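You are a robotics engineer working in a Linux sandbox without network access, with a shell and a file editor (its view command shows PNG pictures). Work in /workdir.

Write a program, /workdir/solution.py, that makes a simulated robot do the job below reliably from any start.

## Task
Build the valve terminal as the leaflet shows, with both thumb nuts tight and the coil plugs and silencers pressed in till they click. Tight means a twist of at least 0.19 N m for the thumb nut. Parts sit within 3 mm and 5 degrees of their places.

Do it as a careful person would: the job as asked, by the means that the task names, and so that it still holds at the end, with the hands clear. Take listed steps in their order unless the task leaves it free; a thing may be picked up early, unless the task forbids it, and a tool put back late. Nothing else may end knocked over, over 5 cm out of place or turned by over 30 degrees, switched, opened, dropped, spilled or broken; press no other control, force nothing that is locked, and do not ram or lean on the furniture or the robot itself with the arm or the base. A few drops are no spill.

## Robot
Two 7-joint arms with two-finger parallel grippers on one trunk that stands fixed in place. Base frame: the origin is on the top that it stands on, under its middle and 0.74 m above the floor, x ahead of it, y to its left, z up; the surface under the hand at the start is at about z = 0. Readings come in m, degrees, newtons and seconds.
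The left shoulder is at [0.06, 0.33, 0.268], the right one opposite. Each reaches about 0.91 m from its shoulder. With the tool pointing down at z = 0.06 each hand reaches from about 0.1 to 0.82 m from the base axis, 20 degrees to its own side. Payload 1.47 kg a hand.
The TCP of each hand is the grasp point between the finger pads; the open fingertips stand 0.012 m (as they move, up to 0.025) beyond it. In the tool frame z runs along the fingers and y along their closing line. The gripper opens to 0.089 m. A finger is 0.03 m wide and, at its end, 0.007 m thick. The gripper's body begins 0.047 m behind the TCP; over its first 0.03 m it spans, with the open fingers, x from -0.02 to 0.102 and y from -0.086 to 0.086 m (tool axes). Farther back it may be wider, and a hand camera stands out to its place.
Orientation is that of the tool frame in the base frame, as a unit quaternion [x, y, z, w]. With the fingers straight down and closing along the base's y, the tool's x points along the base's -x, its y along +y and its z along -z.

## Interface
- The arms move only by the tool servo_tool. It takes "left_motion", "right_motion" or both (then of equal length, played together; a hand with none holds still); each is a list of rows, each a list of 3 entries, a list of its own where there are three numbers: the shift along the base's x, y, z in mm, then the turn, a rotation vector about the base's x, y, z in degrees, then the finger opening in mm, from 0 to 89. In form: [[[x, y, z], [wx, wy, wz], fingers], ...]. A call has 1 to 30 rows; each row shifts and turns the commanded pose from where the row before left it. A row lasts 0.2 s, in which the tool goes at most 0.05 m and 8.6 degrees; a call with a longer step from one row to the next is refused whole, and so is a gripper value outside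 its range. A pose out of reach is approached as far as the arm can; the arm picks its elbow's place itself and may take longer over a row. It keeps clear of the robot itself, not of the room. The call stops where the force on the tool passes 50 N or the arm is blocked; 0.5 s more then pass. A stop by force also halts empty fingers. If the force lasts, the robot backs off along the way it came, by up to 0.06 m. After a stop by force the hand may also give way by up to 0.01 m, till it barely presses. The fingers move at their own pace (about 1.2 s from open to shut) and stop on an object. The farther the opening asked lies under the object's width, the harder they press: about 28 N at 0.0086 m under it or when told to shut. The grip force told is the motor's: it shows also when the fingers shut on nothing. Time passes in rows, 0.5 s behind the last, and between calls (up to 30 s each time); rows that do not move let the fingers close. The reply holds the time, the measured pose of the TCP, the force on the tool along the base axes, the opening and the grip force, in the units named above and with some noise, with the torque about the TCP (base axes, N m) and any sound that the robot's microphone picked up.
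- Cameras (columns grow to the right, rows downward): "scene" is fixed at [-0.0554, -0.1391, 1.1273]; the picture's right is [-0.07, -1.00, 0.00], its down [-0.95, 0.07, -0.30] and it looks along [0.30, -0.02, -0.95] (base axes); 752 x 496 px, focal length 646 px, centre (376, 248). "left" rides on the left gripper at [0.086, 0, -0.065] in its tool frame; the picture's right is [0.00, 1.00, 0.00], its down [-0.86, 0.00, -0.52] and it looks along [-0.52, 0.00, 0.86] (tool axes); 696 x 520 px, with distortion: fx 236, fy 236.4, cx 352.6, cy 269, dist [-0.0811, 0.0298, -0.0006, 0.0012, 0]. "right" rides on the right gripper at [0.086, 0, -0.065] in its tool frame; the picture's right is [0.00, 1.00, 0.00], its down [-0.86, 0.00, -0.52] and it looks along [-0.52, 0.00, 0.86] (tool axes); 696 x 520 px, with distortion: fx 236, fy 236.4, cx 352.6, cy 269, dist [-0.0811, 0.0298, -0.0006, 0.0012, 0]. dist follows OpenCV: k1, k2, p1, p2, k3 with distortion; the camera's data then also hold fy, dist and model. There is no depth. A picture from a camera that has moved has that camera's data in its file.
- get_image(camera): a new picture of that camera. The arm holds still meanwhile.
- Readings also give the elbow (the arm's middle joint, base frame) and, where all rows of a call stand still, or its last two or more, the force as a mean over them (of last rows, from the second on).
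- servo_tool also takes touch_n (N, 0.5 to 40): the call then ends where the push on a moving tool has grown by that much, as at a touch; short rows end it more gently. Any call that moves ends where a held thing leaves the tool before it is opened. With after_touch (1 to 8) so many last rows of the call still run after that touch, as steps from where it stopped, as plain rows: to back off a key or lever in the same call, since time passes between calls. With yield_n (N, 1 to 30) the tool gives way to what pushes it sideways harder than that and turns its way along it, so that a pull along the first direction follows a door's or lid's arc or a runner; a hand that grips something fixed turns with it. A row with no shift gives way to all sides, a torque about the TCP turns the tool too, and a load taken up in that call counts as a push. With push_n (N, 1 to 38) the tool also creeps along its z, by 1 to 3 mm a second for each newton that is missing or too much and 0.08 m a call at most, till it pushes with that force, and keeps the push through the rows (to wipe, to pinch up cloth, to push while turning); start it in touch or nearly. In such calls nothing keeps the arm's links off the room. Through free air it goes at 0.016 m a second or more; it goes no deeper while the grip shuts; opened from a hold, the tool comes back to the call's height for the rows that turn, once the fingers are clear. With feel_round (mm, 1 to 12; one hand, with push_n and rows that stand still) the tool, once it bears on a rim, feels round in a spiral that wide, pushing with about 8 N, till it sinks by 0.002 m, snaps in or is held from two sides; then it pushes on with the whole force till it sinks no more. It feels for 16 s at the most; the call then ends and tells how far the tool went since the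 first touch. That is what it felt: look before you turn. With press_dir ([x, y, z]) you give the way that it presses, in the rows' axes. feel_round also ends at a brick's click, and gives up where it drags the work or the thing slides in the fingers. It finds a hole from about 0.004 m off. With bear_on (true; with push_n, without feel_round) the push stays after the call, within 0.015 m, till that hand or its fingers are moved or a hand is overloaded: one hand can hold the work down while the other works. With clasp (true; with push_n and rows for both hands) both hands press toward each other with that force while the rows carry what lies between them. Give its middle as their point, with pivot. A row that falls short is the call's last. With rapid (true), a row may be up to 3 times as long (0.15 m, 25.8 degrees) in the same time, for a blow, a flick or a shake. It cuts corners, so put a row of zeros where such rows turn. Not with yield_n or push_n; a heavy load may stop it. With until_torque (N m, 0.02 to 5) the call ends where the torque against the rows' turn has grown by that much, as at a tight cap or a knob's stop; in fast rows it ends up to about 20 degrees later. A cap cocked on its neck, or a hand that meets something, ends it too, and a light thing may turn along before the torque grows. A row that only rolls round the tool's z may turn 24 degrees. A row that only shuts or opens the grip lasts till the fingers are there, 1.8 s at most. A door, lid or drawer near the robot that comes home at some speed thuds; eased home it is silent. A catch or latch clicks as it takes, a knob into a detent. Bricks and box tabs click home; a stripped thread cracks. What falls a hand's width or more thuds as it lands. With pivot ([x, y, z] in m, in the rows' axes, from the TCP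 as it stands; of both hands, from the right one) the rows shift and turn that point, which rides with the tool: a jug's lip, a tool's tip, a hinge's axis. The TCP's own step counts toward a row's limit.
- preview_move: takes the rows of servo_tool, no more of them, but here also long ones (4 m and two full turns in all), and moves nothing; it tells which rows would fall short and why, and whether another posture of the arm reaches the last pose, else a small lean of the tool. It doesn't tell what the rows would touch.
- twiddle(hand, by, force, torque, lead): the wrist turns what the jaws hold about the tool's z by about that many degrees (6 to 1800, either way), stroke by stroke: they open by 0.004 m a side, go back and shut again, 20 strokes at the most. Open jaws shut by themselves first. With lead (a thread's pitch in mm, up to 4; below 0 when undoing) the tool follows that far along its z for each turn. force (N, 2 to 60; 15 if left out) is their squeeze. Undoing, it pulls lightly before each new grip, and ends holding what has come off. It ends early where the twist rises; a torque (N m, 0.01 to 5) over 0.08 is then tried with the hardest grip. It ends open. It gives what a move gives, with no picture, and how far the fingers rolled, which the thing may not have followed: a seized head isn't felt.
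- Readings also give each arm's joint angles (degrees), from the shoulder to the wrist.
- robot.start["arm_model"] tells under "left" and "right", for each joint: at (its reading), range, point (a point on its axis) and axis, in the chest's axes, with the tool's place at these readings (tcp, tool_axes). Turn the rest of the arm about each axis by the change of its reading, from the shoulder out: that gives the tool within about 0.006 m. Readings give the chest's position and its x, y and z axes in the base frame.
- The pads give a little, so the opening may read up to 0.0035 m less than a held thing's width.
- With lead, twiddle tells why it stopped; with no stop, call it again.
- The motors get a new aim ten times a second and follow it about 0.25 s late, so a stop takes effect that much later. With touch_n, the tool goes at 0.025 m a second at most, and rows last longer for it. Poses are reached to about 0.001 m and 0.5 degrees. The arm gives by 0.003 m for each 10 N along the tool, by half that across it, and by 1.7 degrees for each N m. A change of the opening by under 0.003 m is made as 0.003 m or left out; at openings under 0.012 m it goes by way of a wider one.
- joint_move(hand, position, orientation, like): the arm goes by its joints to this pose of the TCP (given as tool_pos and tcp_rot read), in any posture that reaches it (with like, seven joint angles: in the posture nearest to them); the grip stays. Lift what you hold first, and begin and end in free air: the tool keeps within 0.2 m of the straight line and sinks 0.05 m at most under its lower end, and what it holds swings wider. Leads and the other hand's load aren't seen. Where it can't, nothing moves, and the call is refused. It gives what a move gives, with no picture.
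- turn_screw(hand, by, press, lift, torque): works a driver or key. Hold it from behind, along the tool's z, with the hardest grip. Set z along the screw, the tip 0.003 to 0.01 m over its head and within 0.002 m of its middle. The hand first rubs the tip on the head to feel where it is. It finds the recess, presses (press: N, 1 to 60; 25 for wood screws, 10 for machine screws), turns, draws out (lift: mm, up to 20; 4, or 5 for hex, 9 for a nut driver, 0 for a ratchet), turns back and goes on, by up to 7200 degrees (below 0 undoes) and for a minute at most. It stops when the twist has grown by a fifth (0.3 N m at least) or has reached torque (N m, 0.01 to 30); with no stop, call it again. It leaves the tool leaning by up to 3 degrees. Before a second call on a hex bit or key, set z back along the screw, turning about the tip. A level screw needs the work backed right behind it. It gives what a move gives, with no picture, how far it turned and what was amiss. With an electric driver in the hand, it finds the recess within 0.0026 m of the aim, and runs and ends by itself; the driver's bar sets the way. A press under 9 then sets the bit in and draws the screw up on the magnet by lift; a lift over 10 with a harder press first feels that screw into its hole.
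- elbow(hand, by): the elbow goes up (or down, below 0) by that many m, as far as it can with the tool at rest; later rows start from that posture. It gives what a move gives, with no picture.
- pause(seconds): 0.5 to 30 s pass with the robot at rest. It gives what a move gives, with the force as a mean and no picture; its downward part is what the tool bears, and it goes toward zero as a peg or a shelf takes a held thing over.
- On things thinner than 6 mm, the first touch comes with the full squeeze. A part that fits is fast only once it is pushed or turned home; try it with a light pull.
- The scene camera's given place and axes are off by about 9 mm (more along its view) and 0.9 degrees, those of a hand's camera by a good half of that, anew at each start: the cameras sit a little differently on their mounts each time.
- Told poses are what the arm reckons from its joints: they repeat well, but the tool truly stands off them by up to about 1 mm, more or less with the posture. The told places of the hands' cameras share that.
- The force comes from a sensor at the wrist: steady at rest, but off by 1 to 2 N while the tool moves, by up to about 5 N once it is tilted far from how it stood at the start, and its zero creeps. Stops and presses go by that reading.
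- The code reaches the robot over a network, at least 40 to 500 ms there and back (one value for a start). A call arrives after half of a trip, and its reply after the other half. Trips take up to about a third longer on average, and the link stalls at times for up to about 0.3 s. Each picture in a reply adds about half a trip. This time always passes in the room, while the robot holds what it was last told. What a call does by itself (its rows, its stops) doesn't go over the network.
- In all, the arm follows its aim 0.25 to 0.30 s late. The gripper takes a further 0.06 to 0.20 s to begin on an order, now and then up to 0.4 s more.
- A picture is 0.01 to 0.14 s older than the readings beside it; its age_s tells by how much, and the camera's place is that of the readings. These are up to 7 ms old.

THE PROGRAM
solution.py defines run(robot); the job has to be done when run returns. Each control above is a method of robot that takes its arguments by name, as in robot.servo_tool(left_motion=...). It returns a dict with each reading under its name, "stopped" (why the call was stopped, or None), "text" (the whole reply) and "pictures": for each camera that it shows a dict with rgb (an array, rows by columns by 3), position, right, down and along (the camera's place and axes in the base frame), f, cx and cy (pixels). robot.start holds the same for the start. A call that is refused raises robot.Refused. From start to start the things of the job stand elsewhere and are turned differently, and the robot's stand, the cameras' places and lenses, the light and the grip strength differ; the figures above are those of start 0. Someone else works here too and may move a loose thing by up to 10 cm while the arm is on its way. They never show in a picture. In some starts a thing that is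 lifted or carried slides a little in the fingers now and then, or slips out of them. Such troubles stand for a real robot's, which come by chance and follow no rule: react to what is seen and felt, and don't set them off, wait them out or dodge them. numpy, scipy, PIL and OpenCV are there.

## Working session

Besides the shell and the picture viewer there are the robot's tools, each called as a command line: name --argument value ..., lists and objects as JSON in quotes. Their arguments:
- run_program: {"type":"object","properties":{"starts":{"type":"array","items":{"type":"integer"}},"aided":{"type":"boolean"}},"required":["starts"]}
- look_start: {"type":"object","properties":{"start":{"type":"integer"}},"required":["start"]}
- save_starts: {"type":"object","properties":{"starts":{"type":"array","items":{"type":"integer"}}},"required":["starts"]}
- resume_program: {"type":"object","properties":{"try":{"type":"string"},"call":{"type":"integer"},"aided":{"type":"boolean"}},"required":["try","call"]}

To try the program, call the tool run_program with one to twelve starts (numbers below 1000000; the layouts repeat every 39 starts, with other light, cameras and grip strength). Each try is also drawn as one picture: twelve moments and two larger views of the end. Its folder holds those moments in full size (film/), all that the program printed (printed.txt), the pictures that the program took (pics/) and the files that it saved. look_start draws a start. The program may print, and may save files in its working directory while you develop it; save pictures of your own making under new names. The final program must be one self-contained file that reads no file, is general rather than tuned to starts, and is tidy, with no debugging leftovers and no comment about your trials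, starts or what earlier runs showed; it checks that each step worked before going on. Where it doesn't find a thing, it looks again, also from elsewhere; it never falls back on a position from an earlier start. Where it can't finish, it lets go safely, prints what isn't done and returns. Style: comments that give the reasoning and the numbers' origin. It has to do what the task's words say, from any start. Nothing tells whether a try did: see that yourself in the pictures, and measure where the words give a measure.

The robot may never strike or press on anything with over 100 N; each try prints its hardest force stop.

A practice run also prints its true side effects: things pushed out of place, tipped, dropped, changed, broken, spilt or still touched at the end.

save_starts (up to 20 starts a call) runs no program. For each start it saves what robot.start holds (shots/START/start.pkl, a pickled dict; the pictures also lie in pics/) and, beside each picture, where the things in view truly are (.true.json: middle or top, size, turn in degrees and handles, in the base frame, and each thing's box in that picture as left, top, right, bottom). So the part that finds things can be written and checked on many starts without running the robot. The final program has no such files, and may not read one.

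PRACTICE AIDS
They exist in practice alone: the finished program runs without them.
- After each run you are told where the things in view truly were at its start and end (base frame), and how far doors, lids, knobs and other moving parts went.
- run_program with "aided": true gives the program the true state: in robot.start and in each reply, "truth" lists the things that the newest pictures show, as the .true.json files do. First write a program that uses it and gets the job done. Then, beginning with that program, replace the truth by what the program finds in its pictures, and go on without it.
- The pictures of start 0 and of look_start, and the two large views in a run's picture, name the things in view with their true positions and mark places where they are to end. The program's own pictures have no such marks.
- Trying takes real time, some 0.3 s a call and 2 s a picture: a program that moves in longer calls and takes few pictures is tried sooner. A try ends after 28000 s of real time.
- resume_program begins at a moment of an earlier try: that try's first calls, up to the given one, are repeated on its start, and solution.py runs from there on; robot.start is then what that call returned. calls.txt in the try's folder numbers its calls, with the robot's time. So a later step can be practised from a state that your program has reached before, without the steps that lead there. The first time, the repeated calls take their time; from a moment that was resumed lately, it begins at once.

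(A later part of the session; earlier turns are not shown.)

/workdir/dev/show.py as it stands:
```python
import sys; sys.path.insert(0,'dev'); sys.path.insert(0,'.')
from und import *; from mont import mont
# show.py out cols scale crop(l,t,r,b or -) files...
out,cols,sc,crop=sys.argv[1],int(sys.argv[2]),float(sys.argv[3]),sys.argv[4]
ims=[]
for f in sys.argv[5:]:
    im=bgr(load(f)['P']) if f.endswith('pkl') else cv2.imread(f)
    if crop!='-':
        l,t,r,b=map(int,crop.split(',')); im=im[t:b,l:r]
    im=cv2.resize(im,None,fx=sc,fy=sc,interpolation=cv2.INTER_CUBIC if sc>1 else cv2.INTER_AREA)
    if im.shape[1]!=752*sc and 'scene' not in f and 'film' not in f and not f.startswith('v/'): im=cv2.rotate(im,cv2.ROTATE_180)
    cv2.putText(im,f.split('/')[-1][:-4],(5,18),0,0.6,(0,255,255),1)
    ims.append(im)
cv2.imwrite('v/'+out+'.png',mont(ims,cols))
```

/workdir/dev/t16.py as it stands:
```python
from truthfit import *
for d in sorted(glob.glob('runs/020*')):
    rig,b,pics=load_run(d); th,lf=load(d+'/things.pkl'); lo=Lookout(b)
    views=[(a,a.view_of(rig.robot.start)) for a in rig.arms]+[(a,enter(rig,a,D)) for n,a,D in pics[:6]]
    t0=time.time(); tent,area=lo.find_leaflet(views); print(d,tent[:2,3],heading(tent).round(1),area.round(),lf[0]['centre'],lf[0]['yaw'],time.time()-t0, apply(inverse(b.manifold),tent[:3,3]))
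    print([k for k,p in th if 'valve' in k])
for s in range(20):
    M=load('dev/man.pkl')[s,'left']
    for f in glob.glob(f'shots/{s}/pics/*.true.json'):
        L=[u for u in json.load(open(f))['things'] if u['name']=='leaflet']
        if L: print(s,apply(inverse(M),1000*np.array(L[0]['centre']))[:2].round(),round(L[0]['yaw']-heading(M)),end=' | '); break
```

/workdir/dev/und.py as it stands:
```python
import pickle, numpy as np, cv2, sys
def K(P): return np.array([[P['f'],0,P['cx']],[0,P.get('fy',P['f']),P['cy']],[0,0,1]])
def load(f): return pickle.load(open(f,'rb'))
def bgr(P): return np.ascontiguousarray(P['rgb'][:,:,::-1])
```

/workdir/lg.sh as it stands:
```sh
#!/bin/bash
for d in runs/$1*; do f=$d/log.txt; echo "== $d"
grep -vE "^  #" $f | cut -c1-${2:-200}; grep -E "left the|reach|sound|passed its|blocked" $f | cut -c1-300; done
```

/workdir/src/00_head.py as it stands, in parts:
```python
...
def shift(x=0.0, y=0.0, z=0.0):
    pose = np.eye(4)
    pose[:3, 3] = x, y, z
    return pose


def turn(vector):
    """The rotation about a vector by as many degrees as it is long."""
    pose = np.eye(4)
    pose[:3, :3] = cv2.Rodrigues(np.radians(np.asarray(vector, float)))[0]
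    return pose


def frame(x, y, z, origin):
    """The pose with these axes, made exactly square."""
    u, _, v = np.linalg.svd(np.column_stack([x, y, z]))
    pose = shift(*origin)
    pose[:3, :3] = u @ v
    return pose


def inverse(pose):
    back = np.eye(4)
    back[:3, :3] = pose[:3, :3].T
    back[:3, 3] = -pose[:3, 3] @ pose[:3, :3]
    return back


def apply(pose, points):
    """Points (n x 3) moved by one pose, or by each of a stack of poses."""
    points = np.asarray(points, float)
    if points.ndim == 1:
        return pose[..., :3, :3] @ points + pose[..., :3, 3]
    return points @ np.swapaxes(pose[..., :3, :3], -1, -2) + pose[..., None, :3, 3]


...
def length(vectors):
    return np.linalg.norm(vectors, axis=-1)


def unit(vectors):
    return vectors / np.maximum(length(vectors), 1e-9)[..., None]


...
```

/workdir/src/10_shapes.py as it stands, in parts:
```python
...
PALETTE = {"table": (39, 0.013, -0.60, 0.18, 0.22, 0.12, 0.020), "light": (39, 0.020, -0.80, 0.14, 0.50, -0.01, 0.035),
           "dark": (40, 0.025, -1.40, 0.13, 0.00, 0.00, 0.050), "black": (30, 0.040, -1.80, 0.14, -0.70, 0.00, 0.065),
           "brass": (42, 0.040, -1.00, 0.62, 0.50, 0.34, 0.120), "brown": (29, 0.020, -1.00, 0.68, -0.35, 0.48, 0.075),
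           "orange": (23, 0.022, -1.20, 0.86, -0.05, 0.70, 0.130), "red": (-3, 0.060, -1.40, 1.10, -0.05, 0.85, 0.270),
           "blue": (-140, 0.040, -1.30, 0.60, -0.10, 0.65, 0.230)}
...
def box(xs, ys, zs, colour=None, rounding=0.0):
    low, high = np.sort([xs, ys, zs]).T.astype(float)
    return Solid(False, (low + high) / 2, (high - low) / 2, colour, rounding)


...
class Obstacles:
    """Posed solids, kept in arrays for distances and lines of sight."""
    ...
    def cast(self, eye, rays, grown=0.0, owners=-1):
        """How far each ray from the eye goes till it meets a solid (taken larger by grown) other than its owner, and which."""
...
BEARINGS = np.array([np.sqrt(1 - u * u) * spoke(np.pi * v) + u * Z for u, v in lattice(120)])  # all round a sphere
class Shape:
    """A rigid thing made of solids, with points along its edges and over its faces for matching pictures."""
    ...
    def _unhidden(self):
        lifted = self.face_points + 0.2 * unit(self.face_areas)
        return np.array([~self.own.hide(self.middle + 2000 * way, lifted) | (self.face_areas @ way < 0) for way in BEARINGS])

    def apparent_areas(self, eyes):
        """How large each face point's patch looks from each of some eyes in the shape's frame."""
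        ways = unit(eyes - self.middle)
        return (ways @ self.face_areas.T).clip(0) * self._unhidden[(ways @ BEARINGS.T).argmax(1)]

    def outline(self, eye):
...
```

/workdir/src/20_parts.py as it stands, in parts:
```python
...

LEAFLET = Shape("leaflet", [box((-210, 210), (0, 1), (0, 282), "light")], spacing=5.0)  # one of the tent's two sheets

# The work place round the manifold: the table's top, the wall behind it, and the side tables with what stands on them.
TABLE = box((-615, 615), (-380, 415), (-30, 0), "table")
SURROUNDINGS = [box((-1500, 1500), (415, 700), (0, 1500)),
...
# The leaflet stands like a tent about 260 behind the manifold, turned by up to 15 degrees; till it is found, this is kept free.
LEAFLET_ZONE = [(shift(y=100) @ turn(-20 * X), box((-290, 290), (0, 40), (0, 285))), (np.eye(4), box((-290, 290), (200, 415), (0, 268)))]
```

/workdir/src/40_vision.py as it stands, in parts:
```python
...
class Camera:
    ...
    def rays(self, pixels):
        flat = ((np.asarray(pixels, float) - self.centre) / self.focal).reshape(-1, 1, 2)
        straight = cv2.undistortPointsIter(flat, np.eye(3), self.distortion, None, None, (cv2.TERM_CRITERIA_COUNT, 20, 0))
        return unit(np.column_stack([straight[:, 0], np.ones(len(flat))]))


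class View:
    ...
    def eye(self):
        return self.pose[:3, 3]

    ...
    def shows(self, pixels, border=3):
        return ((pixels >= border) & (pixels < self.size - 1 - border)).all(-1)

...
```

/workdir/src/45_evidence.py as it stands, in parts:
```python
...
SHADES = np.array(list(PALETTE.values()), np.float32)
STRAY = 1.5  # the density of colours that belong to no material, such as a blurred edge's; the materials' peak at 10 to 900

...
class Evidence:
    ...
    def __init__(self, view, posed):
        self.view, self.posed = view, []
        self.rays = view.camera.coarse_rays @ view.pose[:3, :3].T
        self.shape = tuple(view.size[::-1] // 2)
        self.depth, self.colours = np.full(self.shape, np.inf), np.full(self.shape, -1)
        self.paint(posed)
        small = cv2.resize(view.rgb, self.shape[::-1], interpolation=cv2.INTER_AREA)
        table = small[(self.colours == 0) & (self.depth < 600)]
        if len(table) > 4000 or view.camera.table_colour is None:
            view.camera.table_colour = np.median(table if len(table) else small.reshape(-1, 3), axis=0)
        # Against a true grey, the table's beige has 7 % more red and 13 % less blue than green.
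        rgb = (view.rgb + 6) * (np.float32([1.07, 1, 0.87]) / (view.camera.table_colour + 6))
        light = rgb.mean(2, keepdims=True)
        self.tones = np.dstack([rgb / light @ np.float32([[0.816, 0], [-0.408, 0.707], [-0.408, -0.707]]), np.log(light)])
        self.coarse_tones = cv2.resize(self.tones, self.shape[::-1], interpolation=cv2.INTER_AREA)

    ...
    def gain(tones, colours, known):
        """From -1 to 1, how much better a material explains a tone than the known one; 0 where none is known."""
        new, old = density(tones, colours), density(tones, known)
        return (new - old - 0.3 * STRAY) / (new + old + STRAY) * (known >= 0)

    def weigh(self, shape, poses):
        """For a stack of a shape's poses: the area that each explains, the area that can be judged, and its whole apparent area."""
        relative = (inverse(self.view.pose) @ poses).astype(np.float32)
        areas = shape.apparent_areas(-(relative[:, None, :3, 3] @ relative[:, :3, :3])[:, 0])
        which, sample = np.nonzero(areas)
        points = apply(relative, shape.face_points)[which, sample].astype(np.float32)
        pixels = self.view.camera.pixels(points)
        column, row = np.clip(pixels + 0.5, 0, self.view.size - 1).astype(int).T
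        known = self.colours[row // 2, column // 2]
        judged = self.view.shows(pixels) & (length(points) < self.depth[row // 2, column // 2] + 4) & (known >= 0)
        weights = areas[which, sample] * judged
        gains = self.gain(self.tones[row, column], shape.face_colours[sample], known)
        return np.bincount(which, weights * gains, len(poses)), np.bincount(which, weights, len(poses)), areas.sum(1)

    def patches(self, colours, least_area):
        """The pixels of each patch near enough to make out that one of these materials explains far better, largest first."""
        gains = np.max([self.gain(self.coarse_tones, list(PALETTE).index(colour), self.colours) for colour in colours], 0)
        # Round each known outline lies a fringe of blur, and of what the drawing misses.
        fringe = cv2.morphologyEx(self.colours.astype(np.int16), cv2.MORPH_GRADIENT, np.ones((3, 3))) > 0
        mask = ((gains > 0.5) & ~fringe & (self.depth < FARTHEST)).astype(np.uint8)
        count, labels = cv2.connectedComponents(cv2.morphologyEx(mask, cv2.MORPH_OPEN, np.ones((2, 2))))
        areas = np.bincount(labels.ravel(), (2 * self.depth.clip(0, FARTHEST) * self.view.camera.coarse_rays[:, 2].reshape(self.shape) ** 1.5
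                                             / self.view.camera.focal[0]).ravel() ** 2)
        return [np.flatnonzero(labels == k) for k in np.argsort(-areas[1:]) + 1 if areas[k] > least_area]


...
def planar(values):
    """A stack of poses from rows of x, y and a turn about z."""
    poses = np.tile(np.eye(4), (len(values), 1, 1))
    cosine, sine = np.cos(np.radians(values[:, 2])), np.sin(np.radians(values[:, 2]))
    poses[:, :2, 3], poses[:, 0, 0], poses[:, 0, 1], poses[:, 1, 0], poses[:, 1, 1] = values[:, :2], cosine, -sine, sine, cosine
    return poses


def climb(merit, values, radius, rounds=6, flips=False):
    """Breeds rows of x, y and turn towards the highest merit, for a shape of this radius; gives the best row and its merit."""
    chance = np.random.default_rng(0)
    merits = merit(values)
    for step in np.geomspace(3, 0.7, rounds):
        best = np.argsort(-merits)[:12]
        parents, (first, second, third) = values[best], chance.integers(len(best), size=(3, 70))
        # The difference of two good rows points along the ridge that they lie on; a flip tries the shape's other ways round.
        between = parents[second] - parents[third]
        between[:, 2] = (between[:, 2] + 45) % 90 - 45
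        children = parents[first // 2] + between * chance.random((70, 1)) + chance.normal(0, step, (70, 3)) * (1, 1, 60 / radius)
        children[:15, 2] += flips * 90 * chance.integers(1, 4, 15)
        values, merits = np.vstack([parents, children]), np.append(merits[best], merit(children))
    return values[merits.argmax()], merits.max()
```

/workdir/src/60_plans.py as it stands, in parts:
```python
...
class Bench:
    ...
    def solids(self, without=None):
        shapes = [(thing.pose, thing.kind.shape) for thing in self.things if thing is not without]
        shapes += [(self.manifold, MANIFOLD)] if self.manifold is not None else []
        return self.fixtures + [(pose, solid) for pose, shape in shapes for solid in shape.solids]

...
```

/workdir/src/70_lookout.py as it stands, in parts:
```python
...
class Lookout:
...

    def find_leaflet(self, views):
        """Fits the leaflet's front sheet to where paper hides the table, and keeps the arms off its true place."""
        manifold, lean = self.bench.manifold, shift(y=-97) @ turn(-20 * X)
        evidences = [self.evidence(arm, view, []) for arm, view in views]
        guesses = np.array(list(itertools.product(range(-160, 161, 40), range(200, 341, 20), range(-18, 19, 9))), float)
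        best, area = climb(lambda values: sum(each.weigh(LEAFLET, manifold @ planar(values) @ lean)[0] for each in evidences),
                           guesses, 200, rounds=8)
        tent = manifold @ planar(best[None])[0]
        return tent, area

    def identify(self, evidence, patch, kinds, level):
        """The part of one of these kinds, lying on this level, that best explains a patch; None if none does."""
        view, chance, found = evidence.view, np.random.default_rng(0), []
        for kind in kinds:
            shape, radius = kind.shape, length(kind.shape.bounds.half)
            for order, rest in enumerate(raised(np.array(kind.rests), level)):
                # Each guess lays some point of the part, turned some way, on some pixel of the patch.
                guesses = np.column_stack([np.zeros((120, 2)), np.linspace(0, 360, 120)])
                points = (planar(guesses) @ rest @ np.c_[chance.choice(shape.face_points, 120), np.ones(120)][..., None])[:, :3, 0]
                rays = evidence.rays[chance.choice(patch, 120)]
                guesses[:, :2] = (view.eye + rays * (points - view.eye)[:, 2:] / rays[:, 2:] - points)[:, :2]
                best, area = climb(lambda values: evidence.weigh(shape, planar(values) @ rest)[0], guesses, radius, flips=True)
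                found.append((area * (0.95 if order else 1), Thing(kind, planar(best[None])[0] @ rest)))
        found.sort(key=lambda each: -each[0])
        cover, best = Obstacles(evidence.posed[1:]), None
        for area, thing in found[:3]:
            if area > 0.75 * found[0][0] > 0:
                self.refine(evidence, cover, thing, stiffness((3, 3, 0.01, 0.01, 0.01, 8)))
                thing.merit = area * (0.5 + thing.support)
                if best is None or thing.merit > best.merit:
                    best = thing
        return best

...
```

View /workdir/start0/pics/000_scene.png

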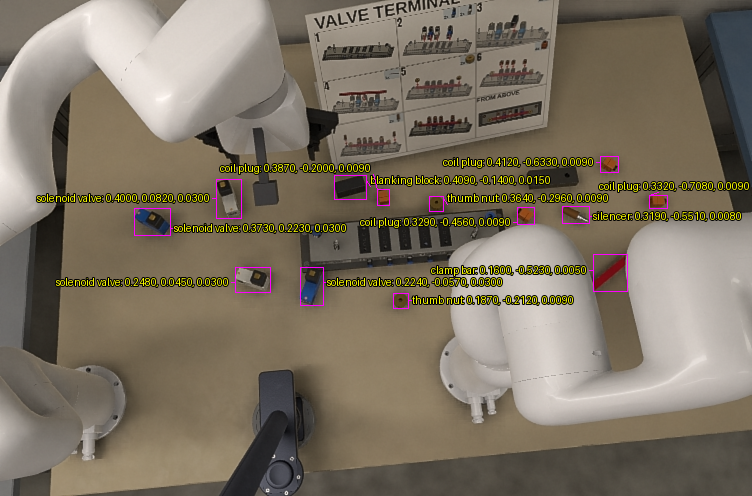

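```bash
cd /workdir; ls runs/020_start2; python dev/show.py a 3 0.7 - runs/020_start2/0*_?.pkl; ./lg.sh 020 | head -90; cat mont.py
```

```text
001_r.pkl
002_r.pkl
003_r.pkl
004_r.pkl
005_l.pkl
006_l.pkl
007_l.pkl
008_l.pkl
009_l.pkl
010_l.pkl
011_l.pkl
012_l.pkl
013_l.pkl
014_l.pkl
015_r.pkl
016_r.pkl
017_r.pkl
018_r.pkl
cal.pkl
calls.txt
film
film.png
log.txt
pics
printed.txt
solution.py
start.pkl
things.pkl
truth.pkl
== runs/020_start0
M [ 300.87 -229.94    0.  ] -89.98945727958665 [array([-2.89,  4.02,  0.36, -0.15,  0.01, -0.32]), array([-0.15, -2.66, -1.07, -0.36,  0.35,  0.66])]
[-0.19  0.34  0.88  0.28 -0.95  0.1 ]
[-0.57  0.12 -0.15 -0.18  0.74 -0.17]
[ 0.57  0.6   0.19  0.33 -1.11  0.02]
[ 0.54  0.24  0.05 -0.17 -0.86  0.02]
[-0.31  0.3  -0.24 -0.28 -0.02  0.01]
[ 0.1  -0.51  0.53 -0.74  0.11  0.03]
[-0.39 -0.68 -0.7  -0.31  0.13  0.02]
[ 0.7  -0.4  -0.24 -0.22 -0.9   0.02]
NO VIEW [ 100.87 -229.98    5.  ]
NO VIEW [ 186.   -337.     43.79]
   REFUSED joint_move it found no way there; nothing moved [   9.  -44.   47.  147. -147.  -70. -116.]
SETBACK no free way for the arm
== runs/020_start15
M [331.87 190.29   0.  ] -134.63172850363011 [array([ 3.09,  2.36, -3.01,  0.72, -0.15,  0.16]), array([-2.29, -2.35, -3.32, -0.03, -0.24, -0.12])]
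[-0.39 -0.18  0.07  0.21  0.51 -0.05]
[ 1.    2.13 -3.98  0.   -0.39 -0.12]
[ 1.81 -0.68  0.6  -0.67 -0.68 -0.08]
[ 1.19  0.2  -0.3  -0.13  0.22  0.04]
[ 0.26  0.45  0.71  0.02 -0.19 -0.01]
[-0.96  0.18 -0.64 -0.94 -0.39 -0.06]
[-0.65 -0.49  0.54 -0.13 -0.34  0.02]
[-1.03 -0.34 -0.37 -0.21  0.13  0.09]
NO VIEW [-77.43  60.38   5.  ]
NO VIEW [  13.  -218.    43.5]
SETBACK no free way for the arm
SETBACK no free way for the arm
SETBACK no free way for the arm
== runs/020_start16
M [249.52 -80.04   0.  ] -89.84386441268911 [array([ 3.77, -2.85, -3.04, -0.43,  0.45, -0.27]), array([-5.77, -1.79,  5.07, -0.29,  0.2 , -0.07])]
[-0.37  0.1   0.32 -0.1  -0.41 -0.04]
[ 0.23 -0.1   0.4  -0.54 -0.22  0.03]
[-0.08  0.3   0.59  0.19 -0.66  0.07]
[-0.02 -0.24 -0.71 -0.19  0.38 -0.03]
[ 0.36  0.22 -0.18 -0.25 -0.91  0.01]
[-0.39  0.01 -0.25 -0.01  0.34 -0.06]
[ 0.37 -0.15  0.22 -0.05 -0.67  0.1 ]
[ 0.75 -0.27 -0.46  0.25 -1.1   0.02]
NO VIEW [ 48.49 299.41   5.  ]
NO VIEW [ 82. 231.  50.]
   REFUSED joint_move it found no way there; nothing moved [ 28. -93.  54. 171.  55.  99. 155.]
SETBACK no free way for the arm
== runs/020_start2
['stopped', 'text', 'taken', 'truth', 'pictures']
M [300.33  69.92   0.  ] -90.04205623317284 [array([-5.47, -5.36,  6.66, -0.09, -0.1 , -0.36]), array([  1.07,   2.5 , -11.14,  -0.36,   0.91,   0.39])]
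[-0.09 -0.04  1.08  0.15 -0.47 -0.02]
[ 0.01 -0.21  0.08 -0.3  -0.36 -0.01]
[ 0.54  0.55  0.42  0.55 -0.81  0.09]
[-0.08  0.64 -0.07  0.08 -0.16 -0.07]
[ 0.74  0.34  0.02 -0.02 -0.91  0.01]
[-0.81 -0.62 -0.26 -0.81  0.52  0.06]
[ 0.29 -0.26 -0.81 -0.19 -0.86  0.05]
[ 0.22 -0.57 -0.44  0.1  -1.    0.03]
NO VIEW [100.61 450.07   5.  ]
NO VIEW [ 100.05 -309.93    5.  ]
== runs/020_start4
M [300.17  70.4    0.  ] -89.77070627409103 [array([-8.83,  1.03,  7.52,  0.03,  0.51, -0.66]), array([-1.98, -1.63,  0.86, -0.08,  0.22, -0.12])]
[-0.74 -0.1  -0.78 -0.09  0.48 -0.04]
[-0.59  0.97 -1.91  0.29  0.49 -0.12]
[ 0.4  -0.56  0.21 -0.2   0.12 -0.04]
[ 0.66 -0.13  0.36 -0.07 -0.94  0.08]
[ 1.36 -1.31  0.3   0.16 -1.23  0.02]
[-0.18  0.72  0.33 -0.27 -0.48  0.05]
[ 0.15  0.53  0.21  0.07 -1.13 -0.01]
[-0.16  0.62  0.17  0.15 -1.21  0.08]
NO VIEW [ 98.65 449.59   5.  ]
NO VIEW [ 101.7 -310.4    5. ]
== runs/020_start5
M [ 300.47 -230.9     0.  ] -90.21911760322702 [array([-3.73,  3.  ,  3.88, -0.33,  0.4 , -0.1 ]), array([ 4.72, -3.53, -9.27, -0.2 ,  0.14, -0.21])]
[ 0.01  0.81 -0.28 -0.05  0.6  -0.18]
[-0.44  1.09  0.26  0.12 -0.2   0.06]
[-0.37  0.78  0.27 -0.43 -1.2   0.02]
[-1.15 -0.05 -0.48 -0.48  0.24  0.04]
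[ 0.56 -0.3  -0.34 -0.18  0.17 -0.06]
[ 1.01 -0.66 -0.85 -0.54 -0.4   0.06]
[ 0.04 -0.87  0.97 -0.5   0.14 -0.03]
[ 0.56 -0.38 -0.03 -0.15 -0.54  0.02]
NO VIEW [ 100.47 -230.13    5.  ]
NO VIEW [ 568.   -495.     43.79]
   REFUSED joint_move it found no way there; nothing moved [   9.  -43.   46.  147. -148.  -69. -116.]
SETBACK no free way for the arm
import pickle, numpy as np, cv2, sys
def mont(ims, cols):
    h=max(i.shape[0] for i in ims); w=max(i.shape[1] for i in ims)
    rows=(len(ims)+cols-1)//cols
    M=np.zeros((rows*h,cols*w,3),np.uint8)
    for k,i in enumerate(ims):
        M[k//cols*h:k//cols*h+i.shape[0],k%cols*w:k%cols*w+i.shape[1]]=i
    return M
if __name__=='__main__':
  for g in range(5):
    ims=[]
    for s in range(g*4,g*4+4):
        d=pickle.load(open(f'shots/{s}/start.pkl','rb'))
        im=d['pictures']['scene']['rgb'][:,:,::-1].copy()
        cv2.putText(im,str(s),(10,30),0,1,(0,255,255),2)
        ims.append(im)
    cv2.imwrite(f'v/m{g}.png',mont(ims,2))
```

View /workdir/v/a.png

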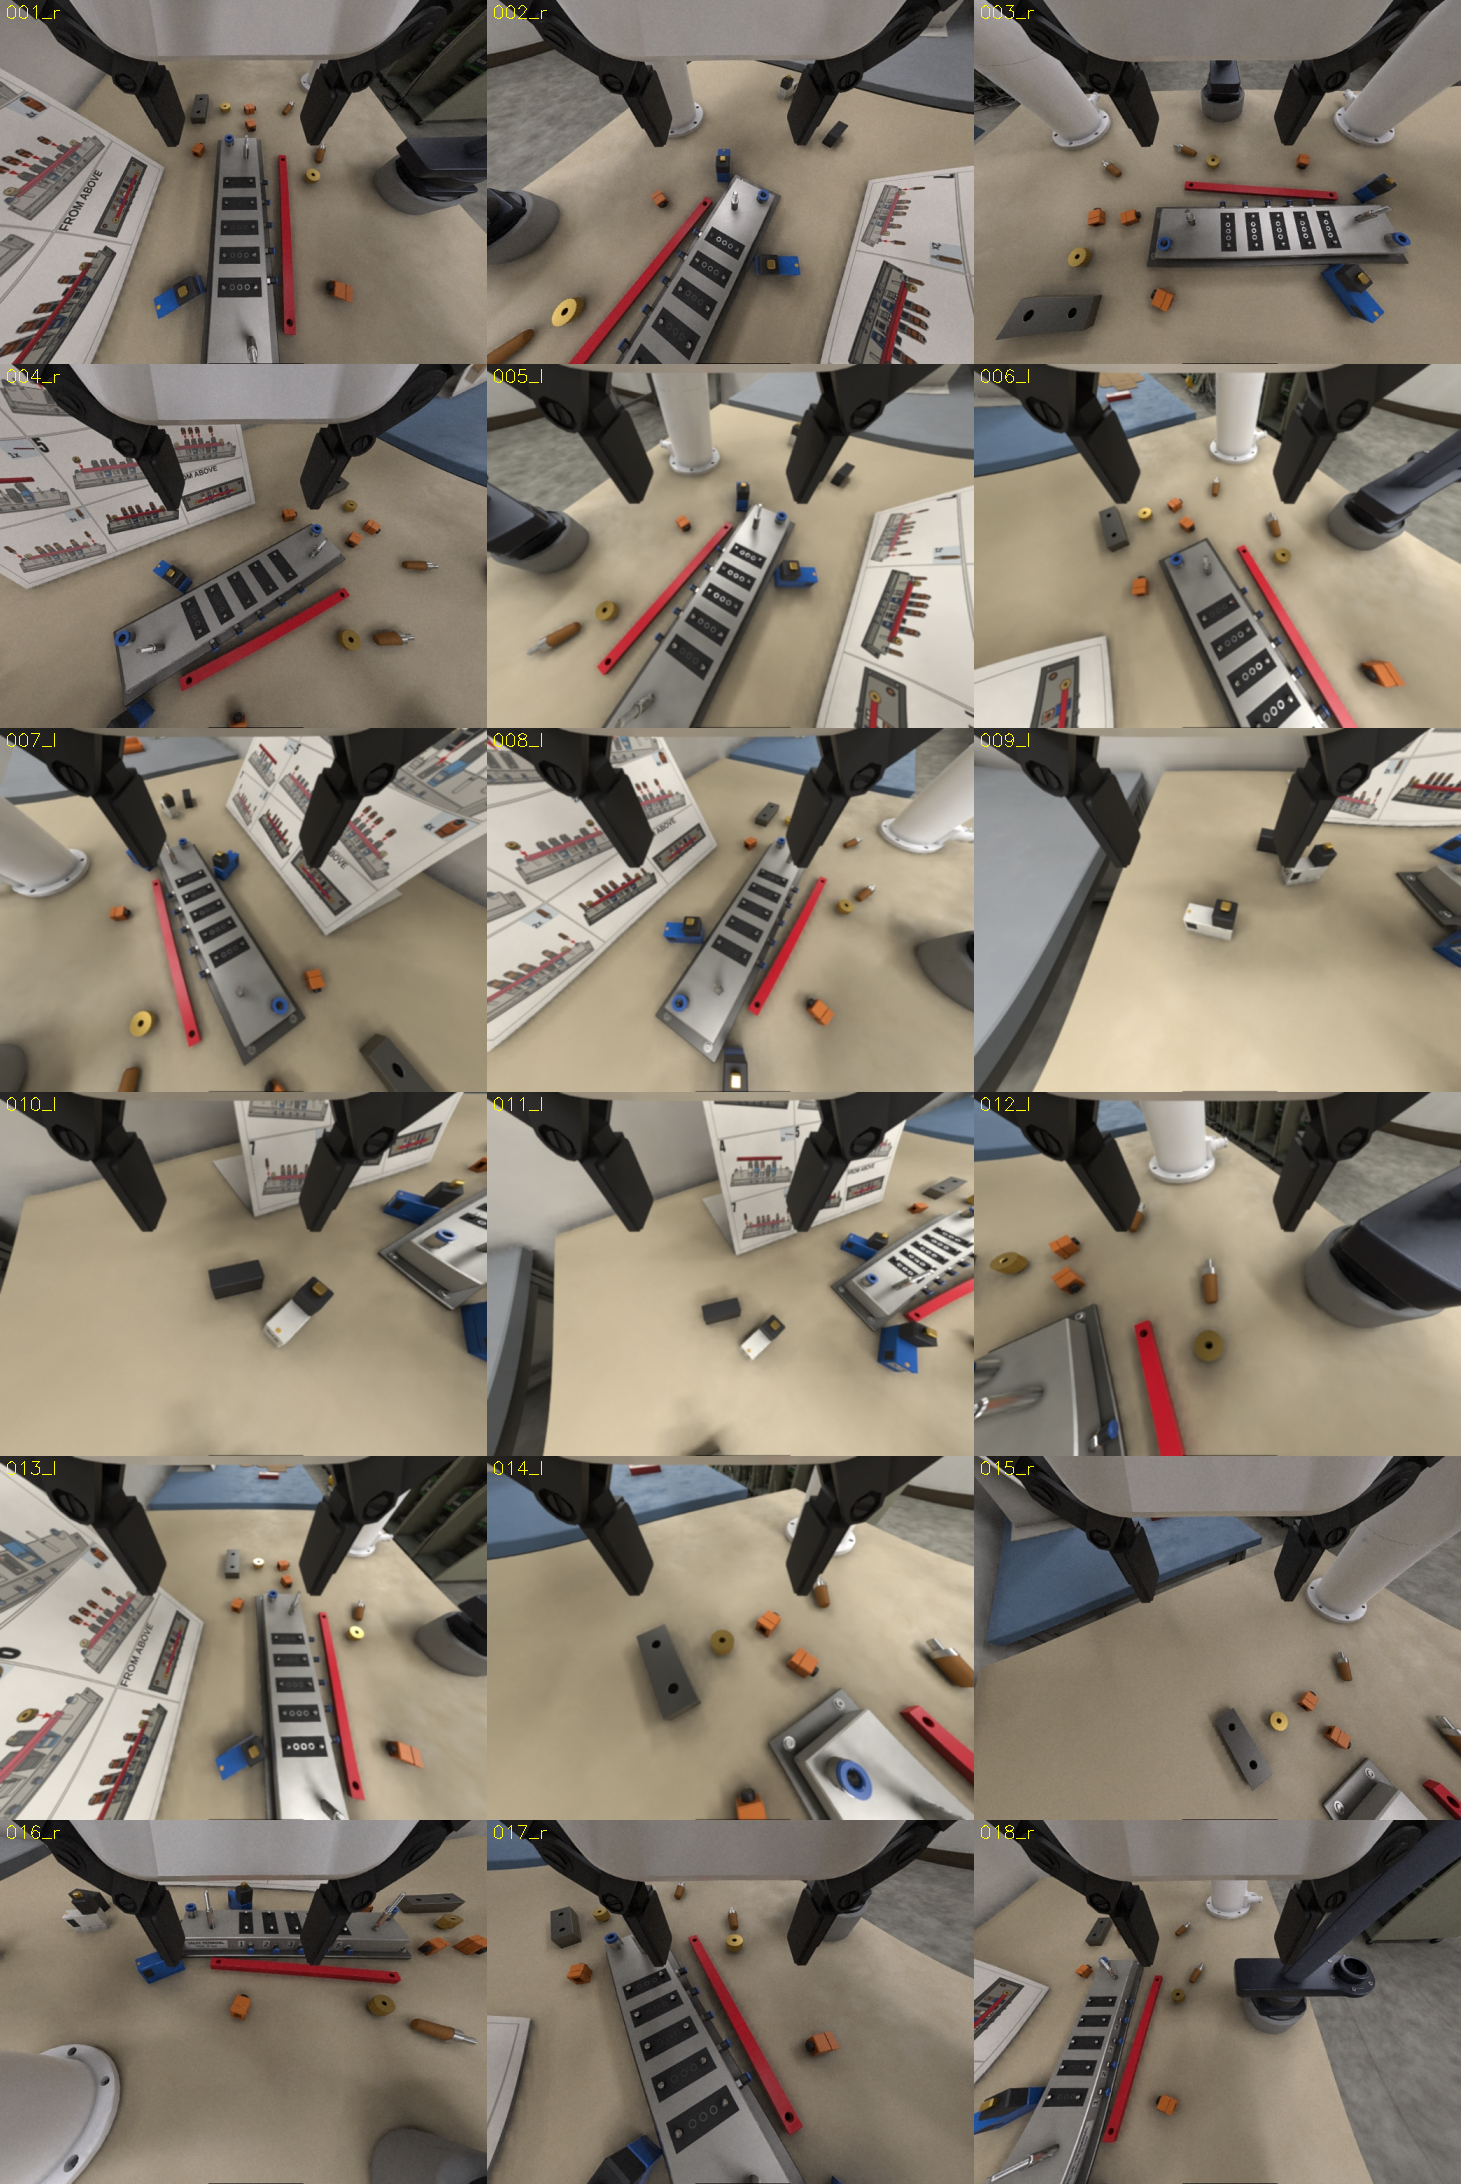

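```bash
cd /workdir; time python dev/t16.py; cat dev/leaf2.py; ls v | head -80
```

```text
runs/020_start0 [ 573.88 -301.73] -83.1 139900.0 [0.572, -0.308, 0.133] -83.0 1.2244033813476562 [ 71.77 273.06   0.  ]
['white valve', 'blue valve', 'white valve', 'blue valve']
runs/020_start15 [495.22  23.13] -133.1 224520.0 [0.502, 0.035, 0.133] -135.0 1.0992121696472168 [  3.98 233.7    0.  ]
['white valve', 'blue valve', 'white valve', 'blue valve']
runs/020_start16 [528.24 -47.89] -89.1 181386.0 [0.528, -0.053, 0.133] -89.0 1.1114535331726074 [-32.29 278.82   0.  ]
['white valve', 'blue valve', 'white valve', 'blue valve']
runs/020_start2 [568.5 147.6] -90.8 197624.0 [0.559, 0.151, 0.133] -95.0 1.3074049949645996 [-77.97 268.27   0.  ]
['white valve', 'blue valve', 'white valve', 'blue valve']
runs/020_start4 [558.15 -67.9 ] -92.0 207946.0 [0.541, -0.067, 0.133] -90.0 1.0834810733795166 [139.02 257.7    0.  ]
['white valve', 'blue valve', 'white valve', 'blue valve']
runs/020_start5 [ 578.67 -216.2 ] -83.3 166499.0 [0.576, -0.223, 0.133] -83.0 1.196575403213501 [-14.89 278.33   0.  ]
['white valve', 'blue valve', 'white valve', 'blue valve']
1 [-37. 269.] 6 | 2 [-78. 266.] -5 | 3 [  3. 266.] 8 | 4 [137. 246.] 0 | 5 [-18. 269.] 7 | 6 [ -2. 272.] -10 | 7 [ 44. 277.] -1 | 8 [  2. 253.] 3 | 9 [-28. 267.] -3 | 10 [ 25. 286.] -2 | 11 [-26. 267.] -3 | 12 [-11. 243.] -1 | 13 [ 30. 274.] 4 | 14 [ 58. 252.] -4 | 15 [ -6. 228.] -1 | 16 [-27. 274.] 1 | 17 [-84. 266.] -9 | 18 [-81. 244.] 15 | 19 [ 63. 255.] 2 | import sys,json; sys.path.insert(0,'dev'); sys.path.insert(0,'.')
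from und import *; from mont import mont
def proj(P,X):
    d=X-np.array(P['position']); R=np.array([P['right'],P['down'],P['along']])
    c=d@R.T; x=c[...,0]/c[...,2]; y=c[...,1]/c[...,2]
    if 'dist' in P:
        k1,k2,p1,p2,k3=P['dist']; r2=x*x+y*y; k=1+k1*r2+k2*r2*r2
        x,y=x*k+2*p1*x*y+p2*(r2+2*x*x),y*k+p1*(r2+2*y*y)+2*p2*x*y
    return np.stack([P['f']*x+P['cx'],P.get('fy',P['f'])*y+P['cy']],-1)
ims=[]
for s in range(1,20):
    T=[t for c in ['scene','left','right'] for t in json.load(open(f'shots/{s}/pics/000_{c}.true.json'))['things']]
    L=[t for t in T if t['name']=='leaflet'][0]
    H=[t for t in T if t['name']=='silencer holder']
    d=load(f'shots/{s}/start.pkl')
    print(s,L['centre'],L['yaw'],[(h['centre'],h['yaw']) for h in H[:1]],d['left_tool_pos'],d['right_tool_pos'],d['chest position'],d['pictures']['scene']['position'],d['pictures']['scene']['f'],d['pictures']['left']['f'],d['pictures']['left']['rgb'].shape)
    a=np.radians(L['yaw']+90); Y=np.array([[np.cos(a),-np.sin(a),0],[np.sin(a),np.cos(a),0],[0,0,1]])
    up=Y@np.array([np.sin(.349),0,np.cos(.349)]); lf=Y[:,1]; f=np.array(L['centre'])+Y@np.array([-0.048,0,0])
    v,u=np.mgrid[0.15:-0.15:-0.001,0.22:-0.22:-0.001]
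    X=f+u[...,None]*lf+v[...,None]*up
    P=d['pictures']['scene']; m=proj(P,X).astype(np.float32)
    im=cv2.remap(bgr(P),m[...,0],m[...,1],cv2.INTER_CUBIC); cv2.putText(im,str(s),(10,30),0,1,(0,255,255),2); ims.append(im)
cv2.imwrite('v/leaf2.png',mont(ims,4))
a.png
b.png
c.png
leaf0.png
leaf1.png
leaf2.png
m0.png
m1.png
m2.png
m3.png
m4.png
out.png
real	0m9.012s
user	0m11.837s
sys	0m0.907s
```

View /workdir/v/leaf2.png

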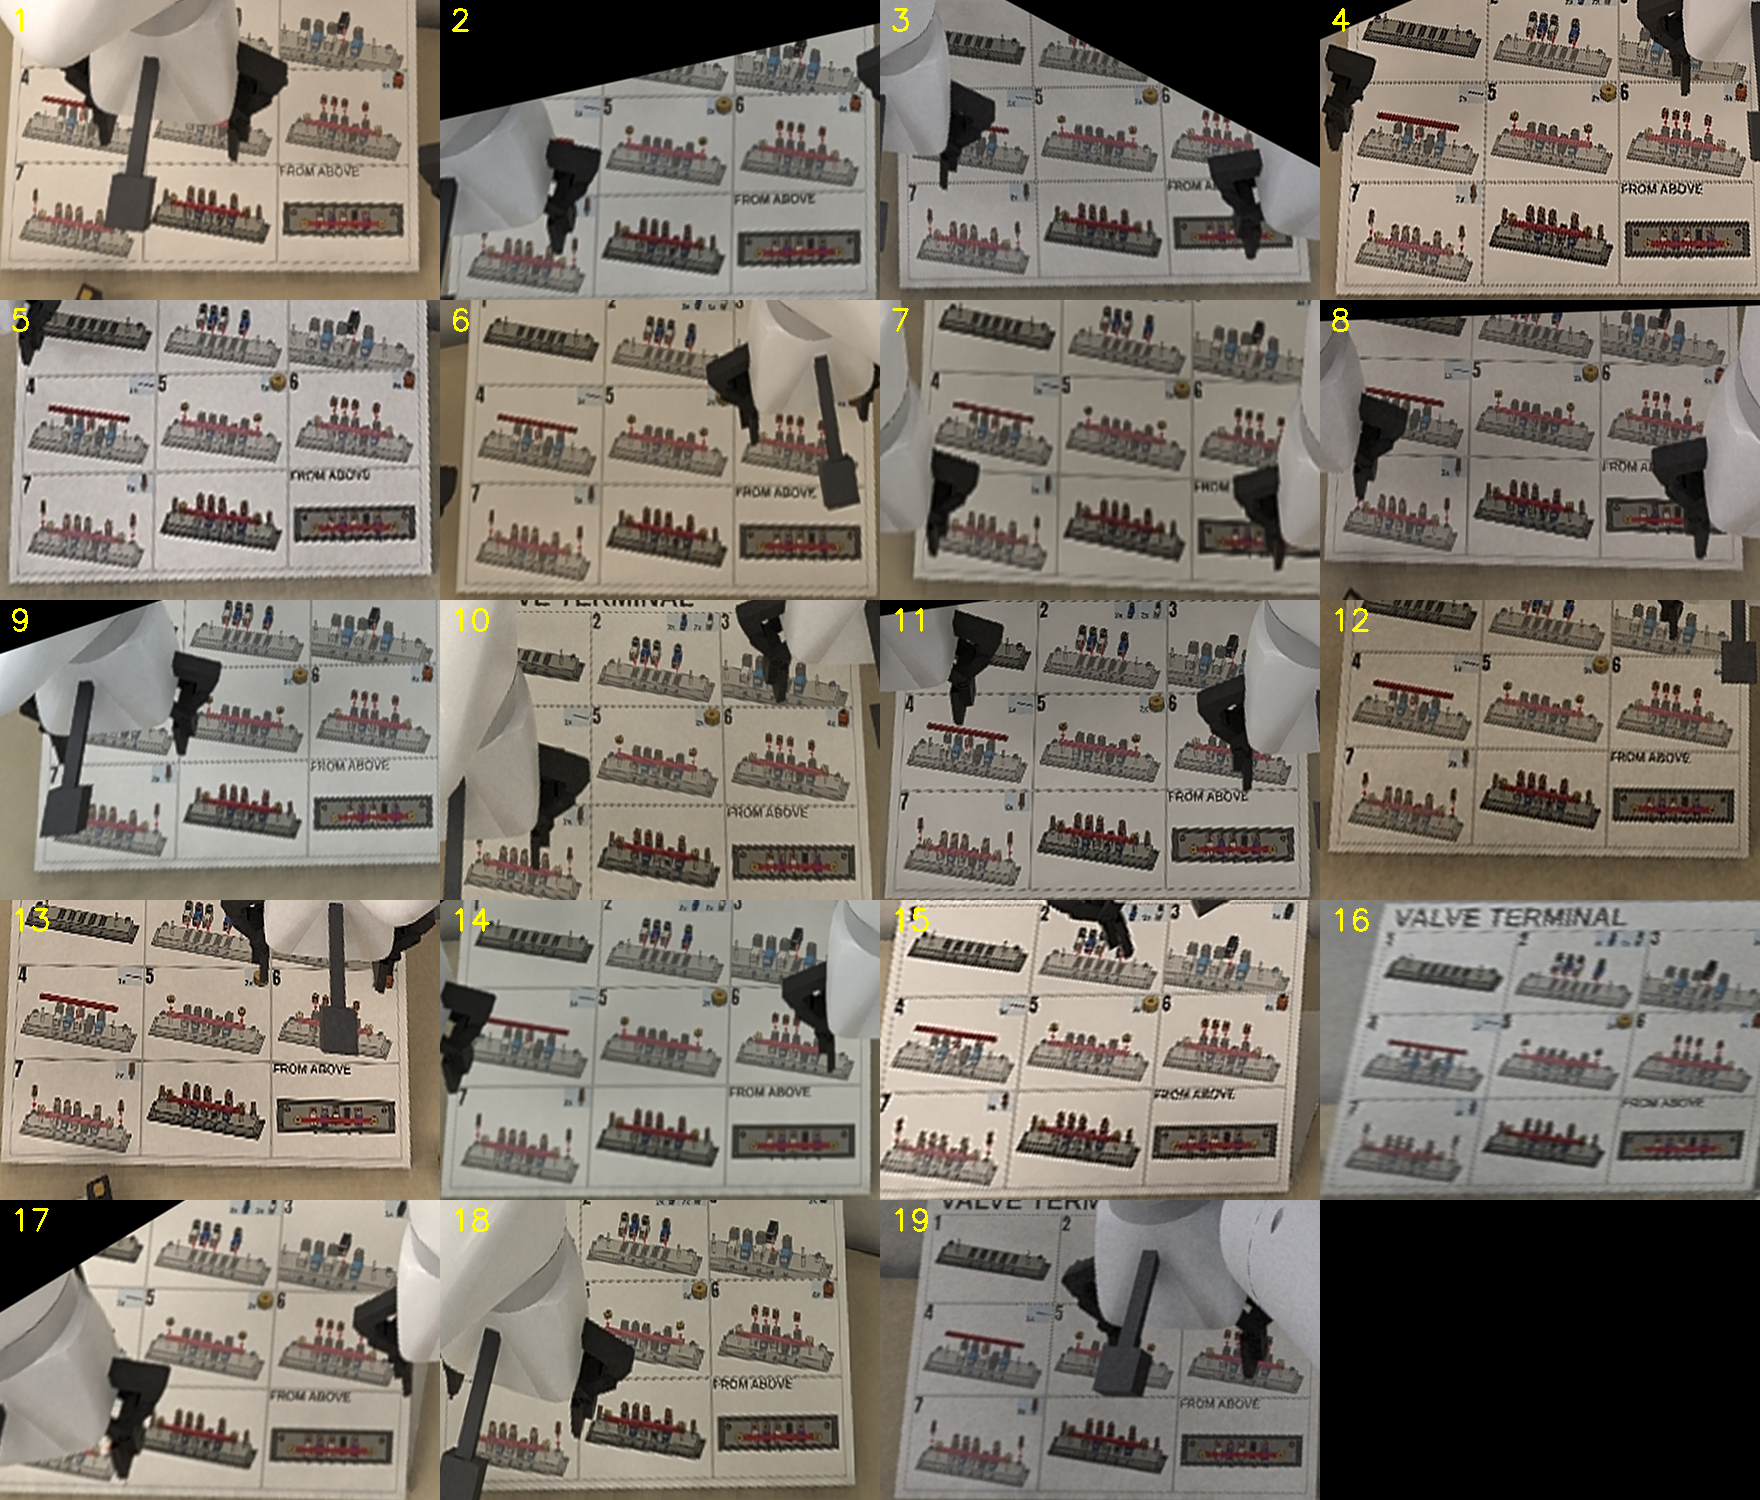

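```bash
cd /workdir; python - <<'EOF'
import re
def sub(f, old, new):
    s=open(f).read(); assert s.count(old)==1,(f,old,s.count(old)); open(f,'w').write(s.replace(old,new))
sub('src/20_parts.py','''

LEAFLET = Shape("leaflet", [box((-210, 210), (0, 1), (0, 282), "light")], spacing=5.0)  # one of the tent's two sheets
''','''

def leaflet(pose, grown=0.0):
    """The two sheets of the leaflet, which stands like a tent, as posed solids."""
    sheet = box((-210 - grown, 210 + grown), (-grown, 1 + 3 * grown), (0, 282 + grown))
    return [(pose @ turn(side * Z) @ shift(y=-97) @ turn(-20 * X), sheet) for side in (0, 180)]

''')
sub('src/20_parts.py','box((-290, 290), (0, 40), (0, 285))), (np.eye(4), box((-290, 290), (200, 415), (0, 268)))]','box((-370, 370), (0, 40), (0, 285))), (np.eye(4), box((-370, 370), (200, 415), (0, 268)))]')
sub('src/10_shapes.py','''    def apparent_areas(self, eyes):
        """How large each face point's patch looks from each of some eyes in the shape's frame."""
        ways = unit(eyes - self.middle)
        return (ways @ self.face_areas.T).clip(0) * self._unhidden[(ways @ BEARINGS.T).argmax(1)]
''','''    def facing(self, eyes):
        """For some eyes in the shape's frame: each face point's area times the eye's height over its face; 0 if hidden."""
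        over = eyes @ self.face_areas.T - (self.face_points * self.face_areas).sum(1)
        return over.clip(0) * self._unhidden[((eyes - self.middle) @ BEARINGS.T).argmax(1)]
''')
s=open('src/45_evidence.py').read()
a=s.index('    def weigh('); b=s.index('    def patches(')
s=s[:a]+'''    def weigh(self, shape, poses):
        """For a stack of a shape's poses, in pixels: what each explains, what of it can be judged, and all of it."""
        relative = (inverse(self.view.pose) @ poses).astype(np.float32)
        facing = shape.facing(-(relative[:, None, :3, 3] @ relative[:, :3, :3])[:, 0])
        which, sample = np.nonzero(facing)
        points = apply(relative, shape.face_points)[which, sample].astype(np.float32)
        pixels, ranges = self.view.camera.pixels(points), length(points)
        column, row = np.clip(pixels + 0.5, 0, self.view.size - 1).astype(int).T
        known = self.colours[row // 2, column // 2]
        judged = self.view.shows(pixels) & (ranges < self.depth[row // 2, column // 2] + 4) & (known >= 0)
        areas = facing[which, sample] * self.view.camera.focal[0] ** 2 / ranges ** 3
        gains = self.gain(self.tones[row, column], shape.face_colours[sample], known)
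        return [np.bincount(which, areas * share, len(poses)) for share in (judged * gains, judged, 1)]

'''+s[b:]
open('src/45_evidence.py','w').write(s)
s=open('src/70_lookout.py').read()
a=s.index('    def find_leaflet('); b=s.index('    def identify(')
s=s[:a]+'''    def find_leaflet(self, views):
        """Fits the leaflet to where paper hides the table, and keeps the arms off its true place from then on."""
        bench, samples = self.bench, []
        for arm, view in views:
            evidence = self.evidence(arm, view, [])
            pixels = np.flatnonzero(evidence.colours == TABLE_TOP)[::17]
            gains = evidence.gain(evidence.coarse_tones.reshape(-1, 3)[pixels], list(PALETTE).index("light"), TABLE_TOP)
            samples.append((view.eye, evidence.rays[pixels], gains))

        def paper(values):
            tents = [Obstacles(leaflet(pose)) for pose in bench.manifold @ planar(values)]
            return np.array([sum(gains[tent.cast(eye, rays)[1] >= 0].sum() for eye, rays, gains in samples) for tent in tents])

        guesses = np.array(list(itertools.product(range(-150, 151, 60), range(215, 320, 25), range(-16, 17, 8))), float)
        best, area = climb(paper, guesses, 200, steps=(10, 6, 4, 3, 2, 1))
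        tent = bench.manifold @ planar(best[None])[0]
        return tent, area

'''+s[b:]
open('src/70_lookout.py','w').write(s)
sub('src/45_evidence.py','def climb(merit, values, radius, rounds=6, flips=False):','def climb(merit, values, radius, steps=(3, 2.2, 1.7, 1.2, 0.9, 0.7), flips=False):')
sub('src/45_evidence.py','for step in np.geomspace(3, 0.7, rounds):','for step in steps:')
sub('src/45_evidence.py','STRAY = 1.5','TABLE_TOP = list(PALETTE).index("table")\nSTRAY = 1.5')
sub('src/45_evidence.py','(self.colours == 0)','(self.colours == TABLE_TOP)')
EOF
time python dev/t16.py | grep runs
```

```text
runs/020_start0 [ 575.63 -308.45] -82.4 2239.0 [0.572, -0.308, 0.133] -83.0 2.2381105422973633 [ 78.49 274.8    0.  ]
runs/020_start15 [503.71  34.66] -134.5 3810.0 [0.502, 0.035, 0.133] -135.0 2.3234667778015137 [-10.2  231.62   0.  ]
runs/020_start16 [528.99 -52.21] -88.5 2659.0 [0.528, -0.053, 0.133] -89.0 2.367056131362915 [-27.97 279.57   0.  ]
runs/020_start2 [561.6  151.72] -95.3 3262.0 [0.559, 0.151, 0.133] -95.0 2.340758800506592 [-82.08 261.36   0.  ]
runs/020_start4 [543.46 -68.67] -90.4 3888.0 [0.541, -0.067, 0.133] -90.0 2.435720443725586 [139.74 243.     0.  ]
runs/020_start5 [ 578.74 -228.69] -82.6 3459.0 [0.576, -0.223, 0.133] -83.0 2.2445414066314697 [ -2.4  278.43   0.  ]
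real	0m16.079s
user	0m18.809s
sys	0m0.665s
```

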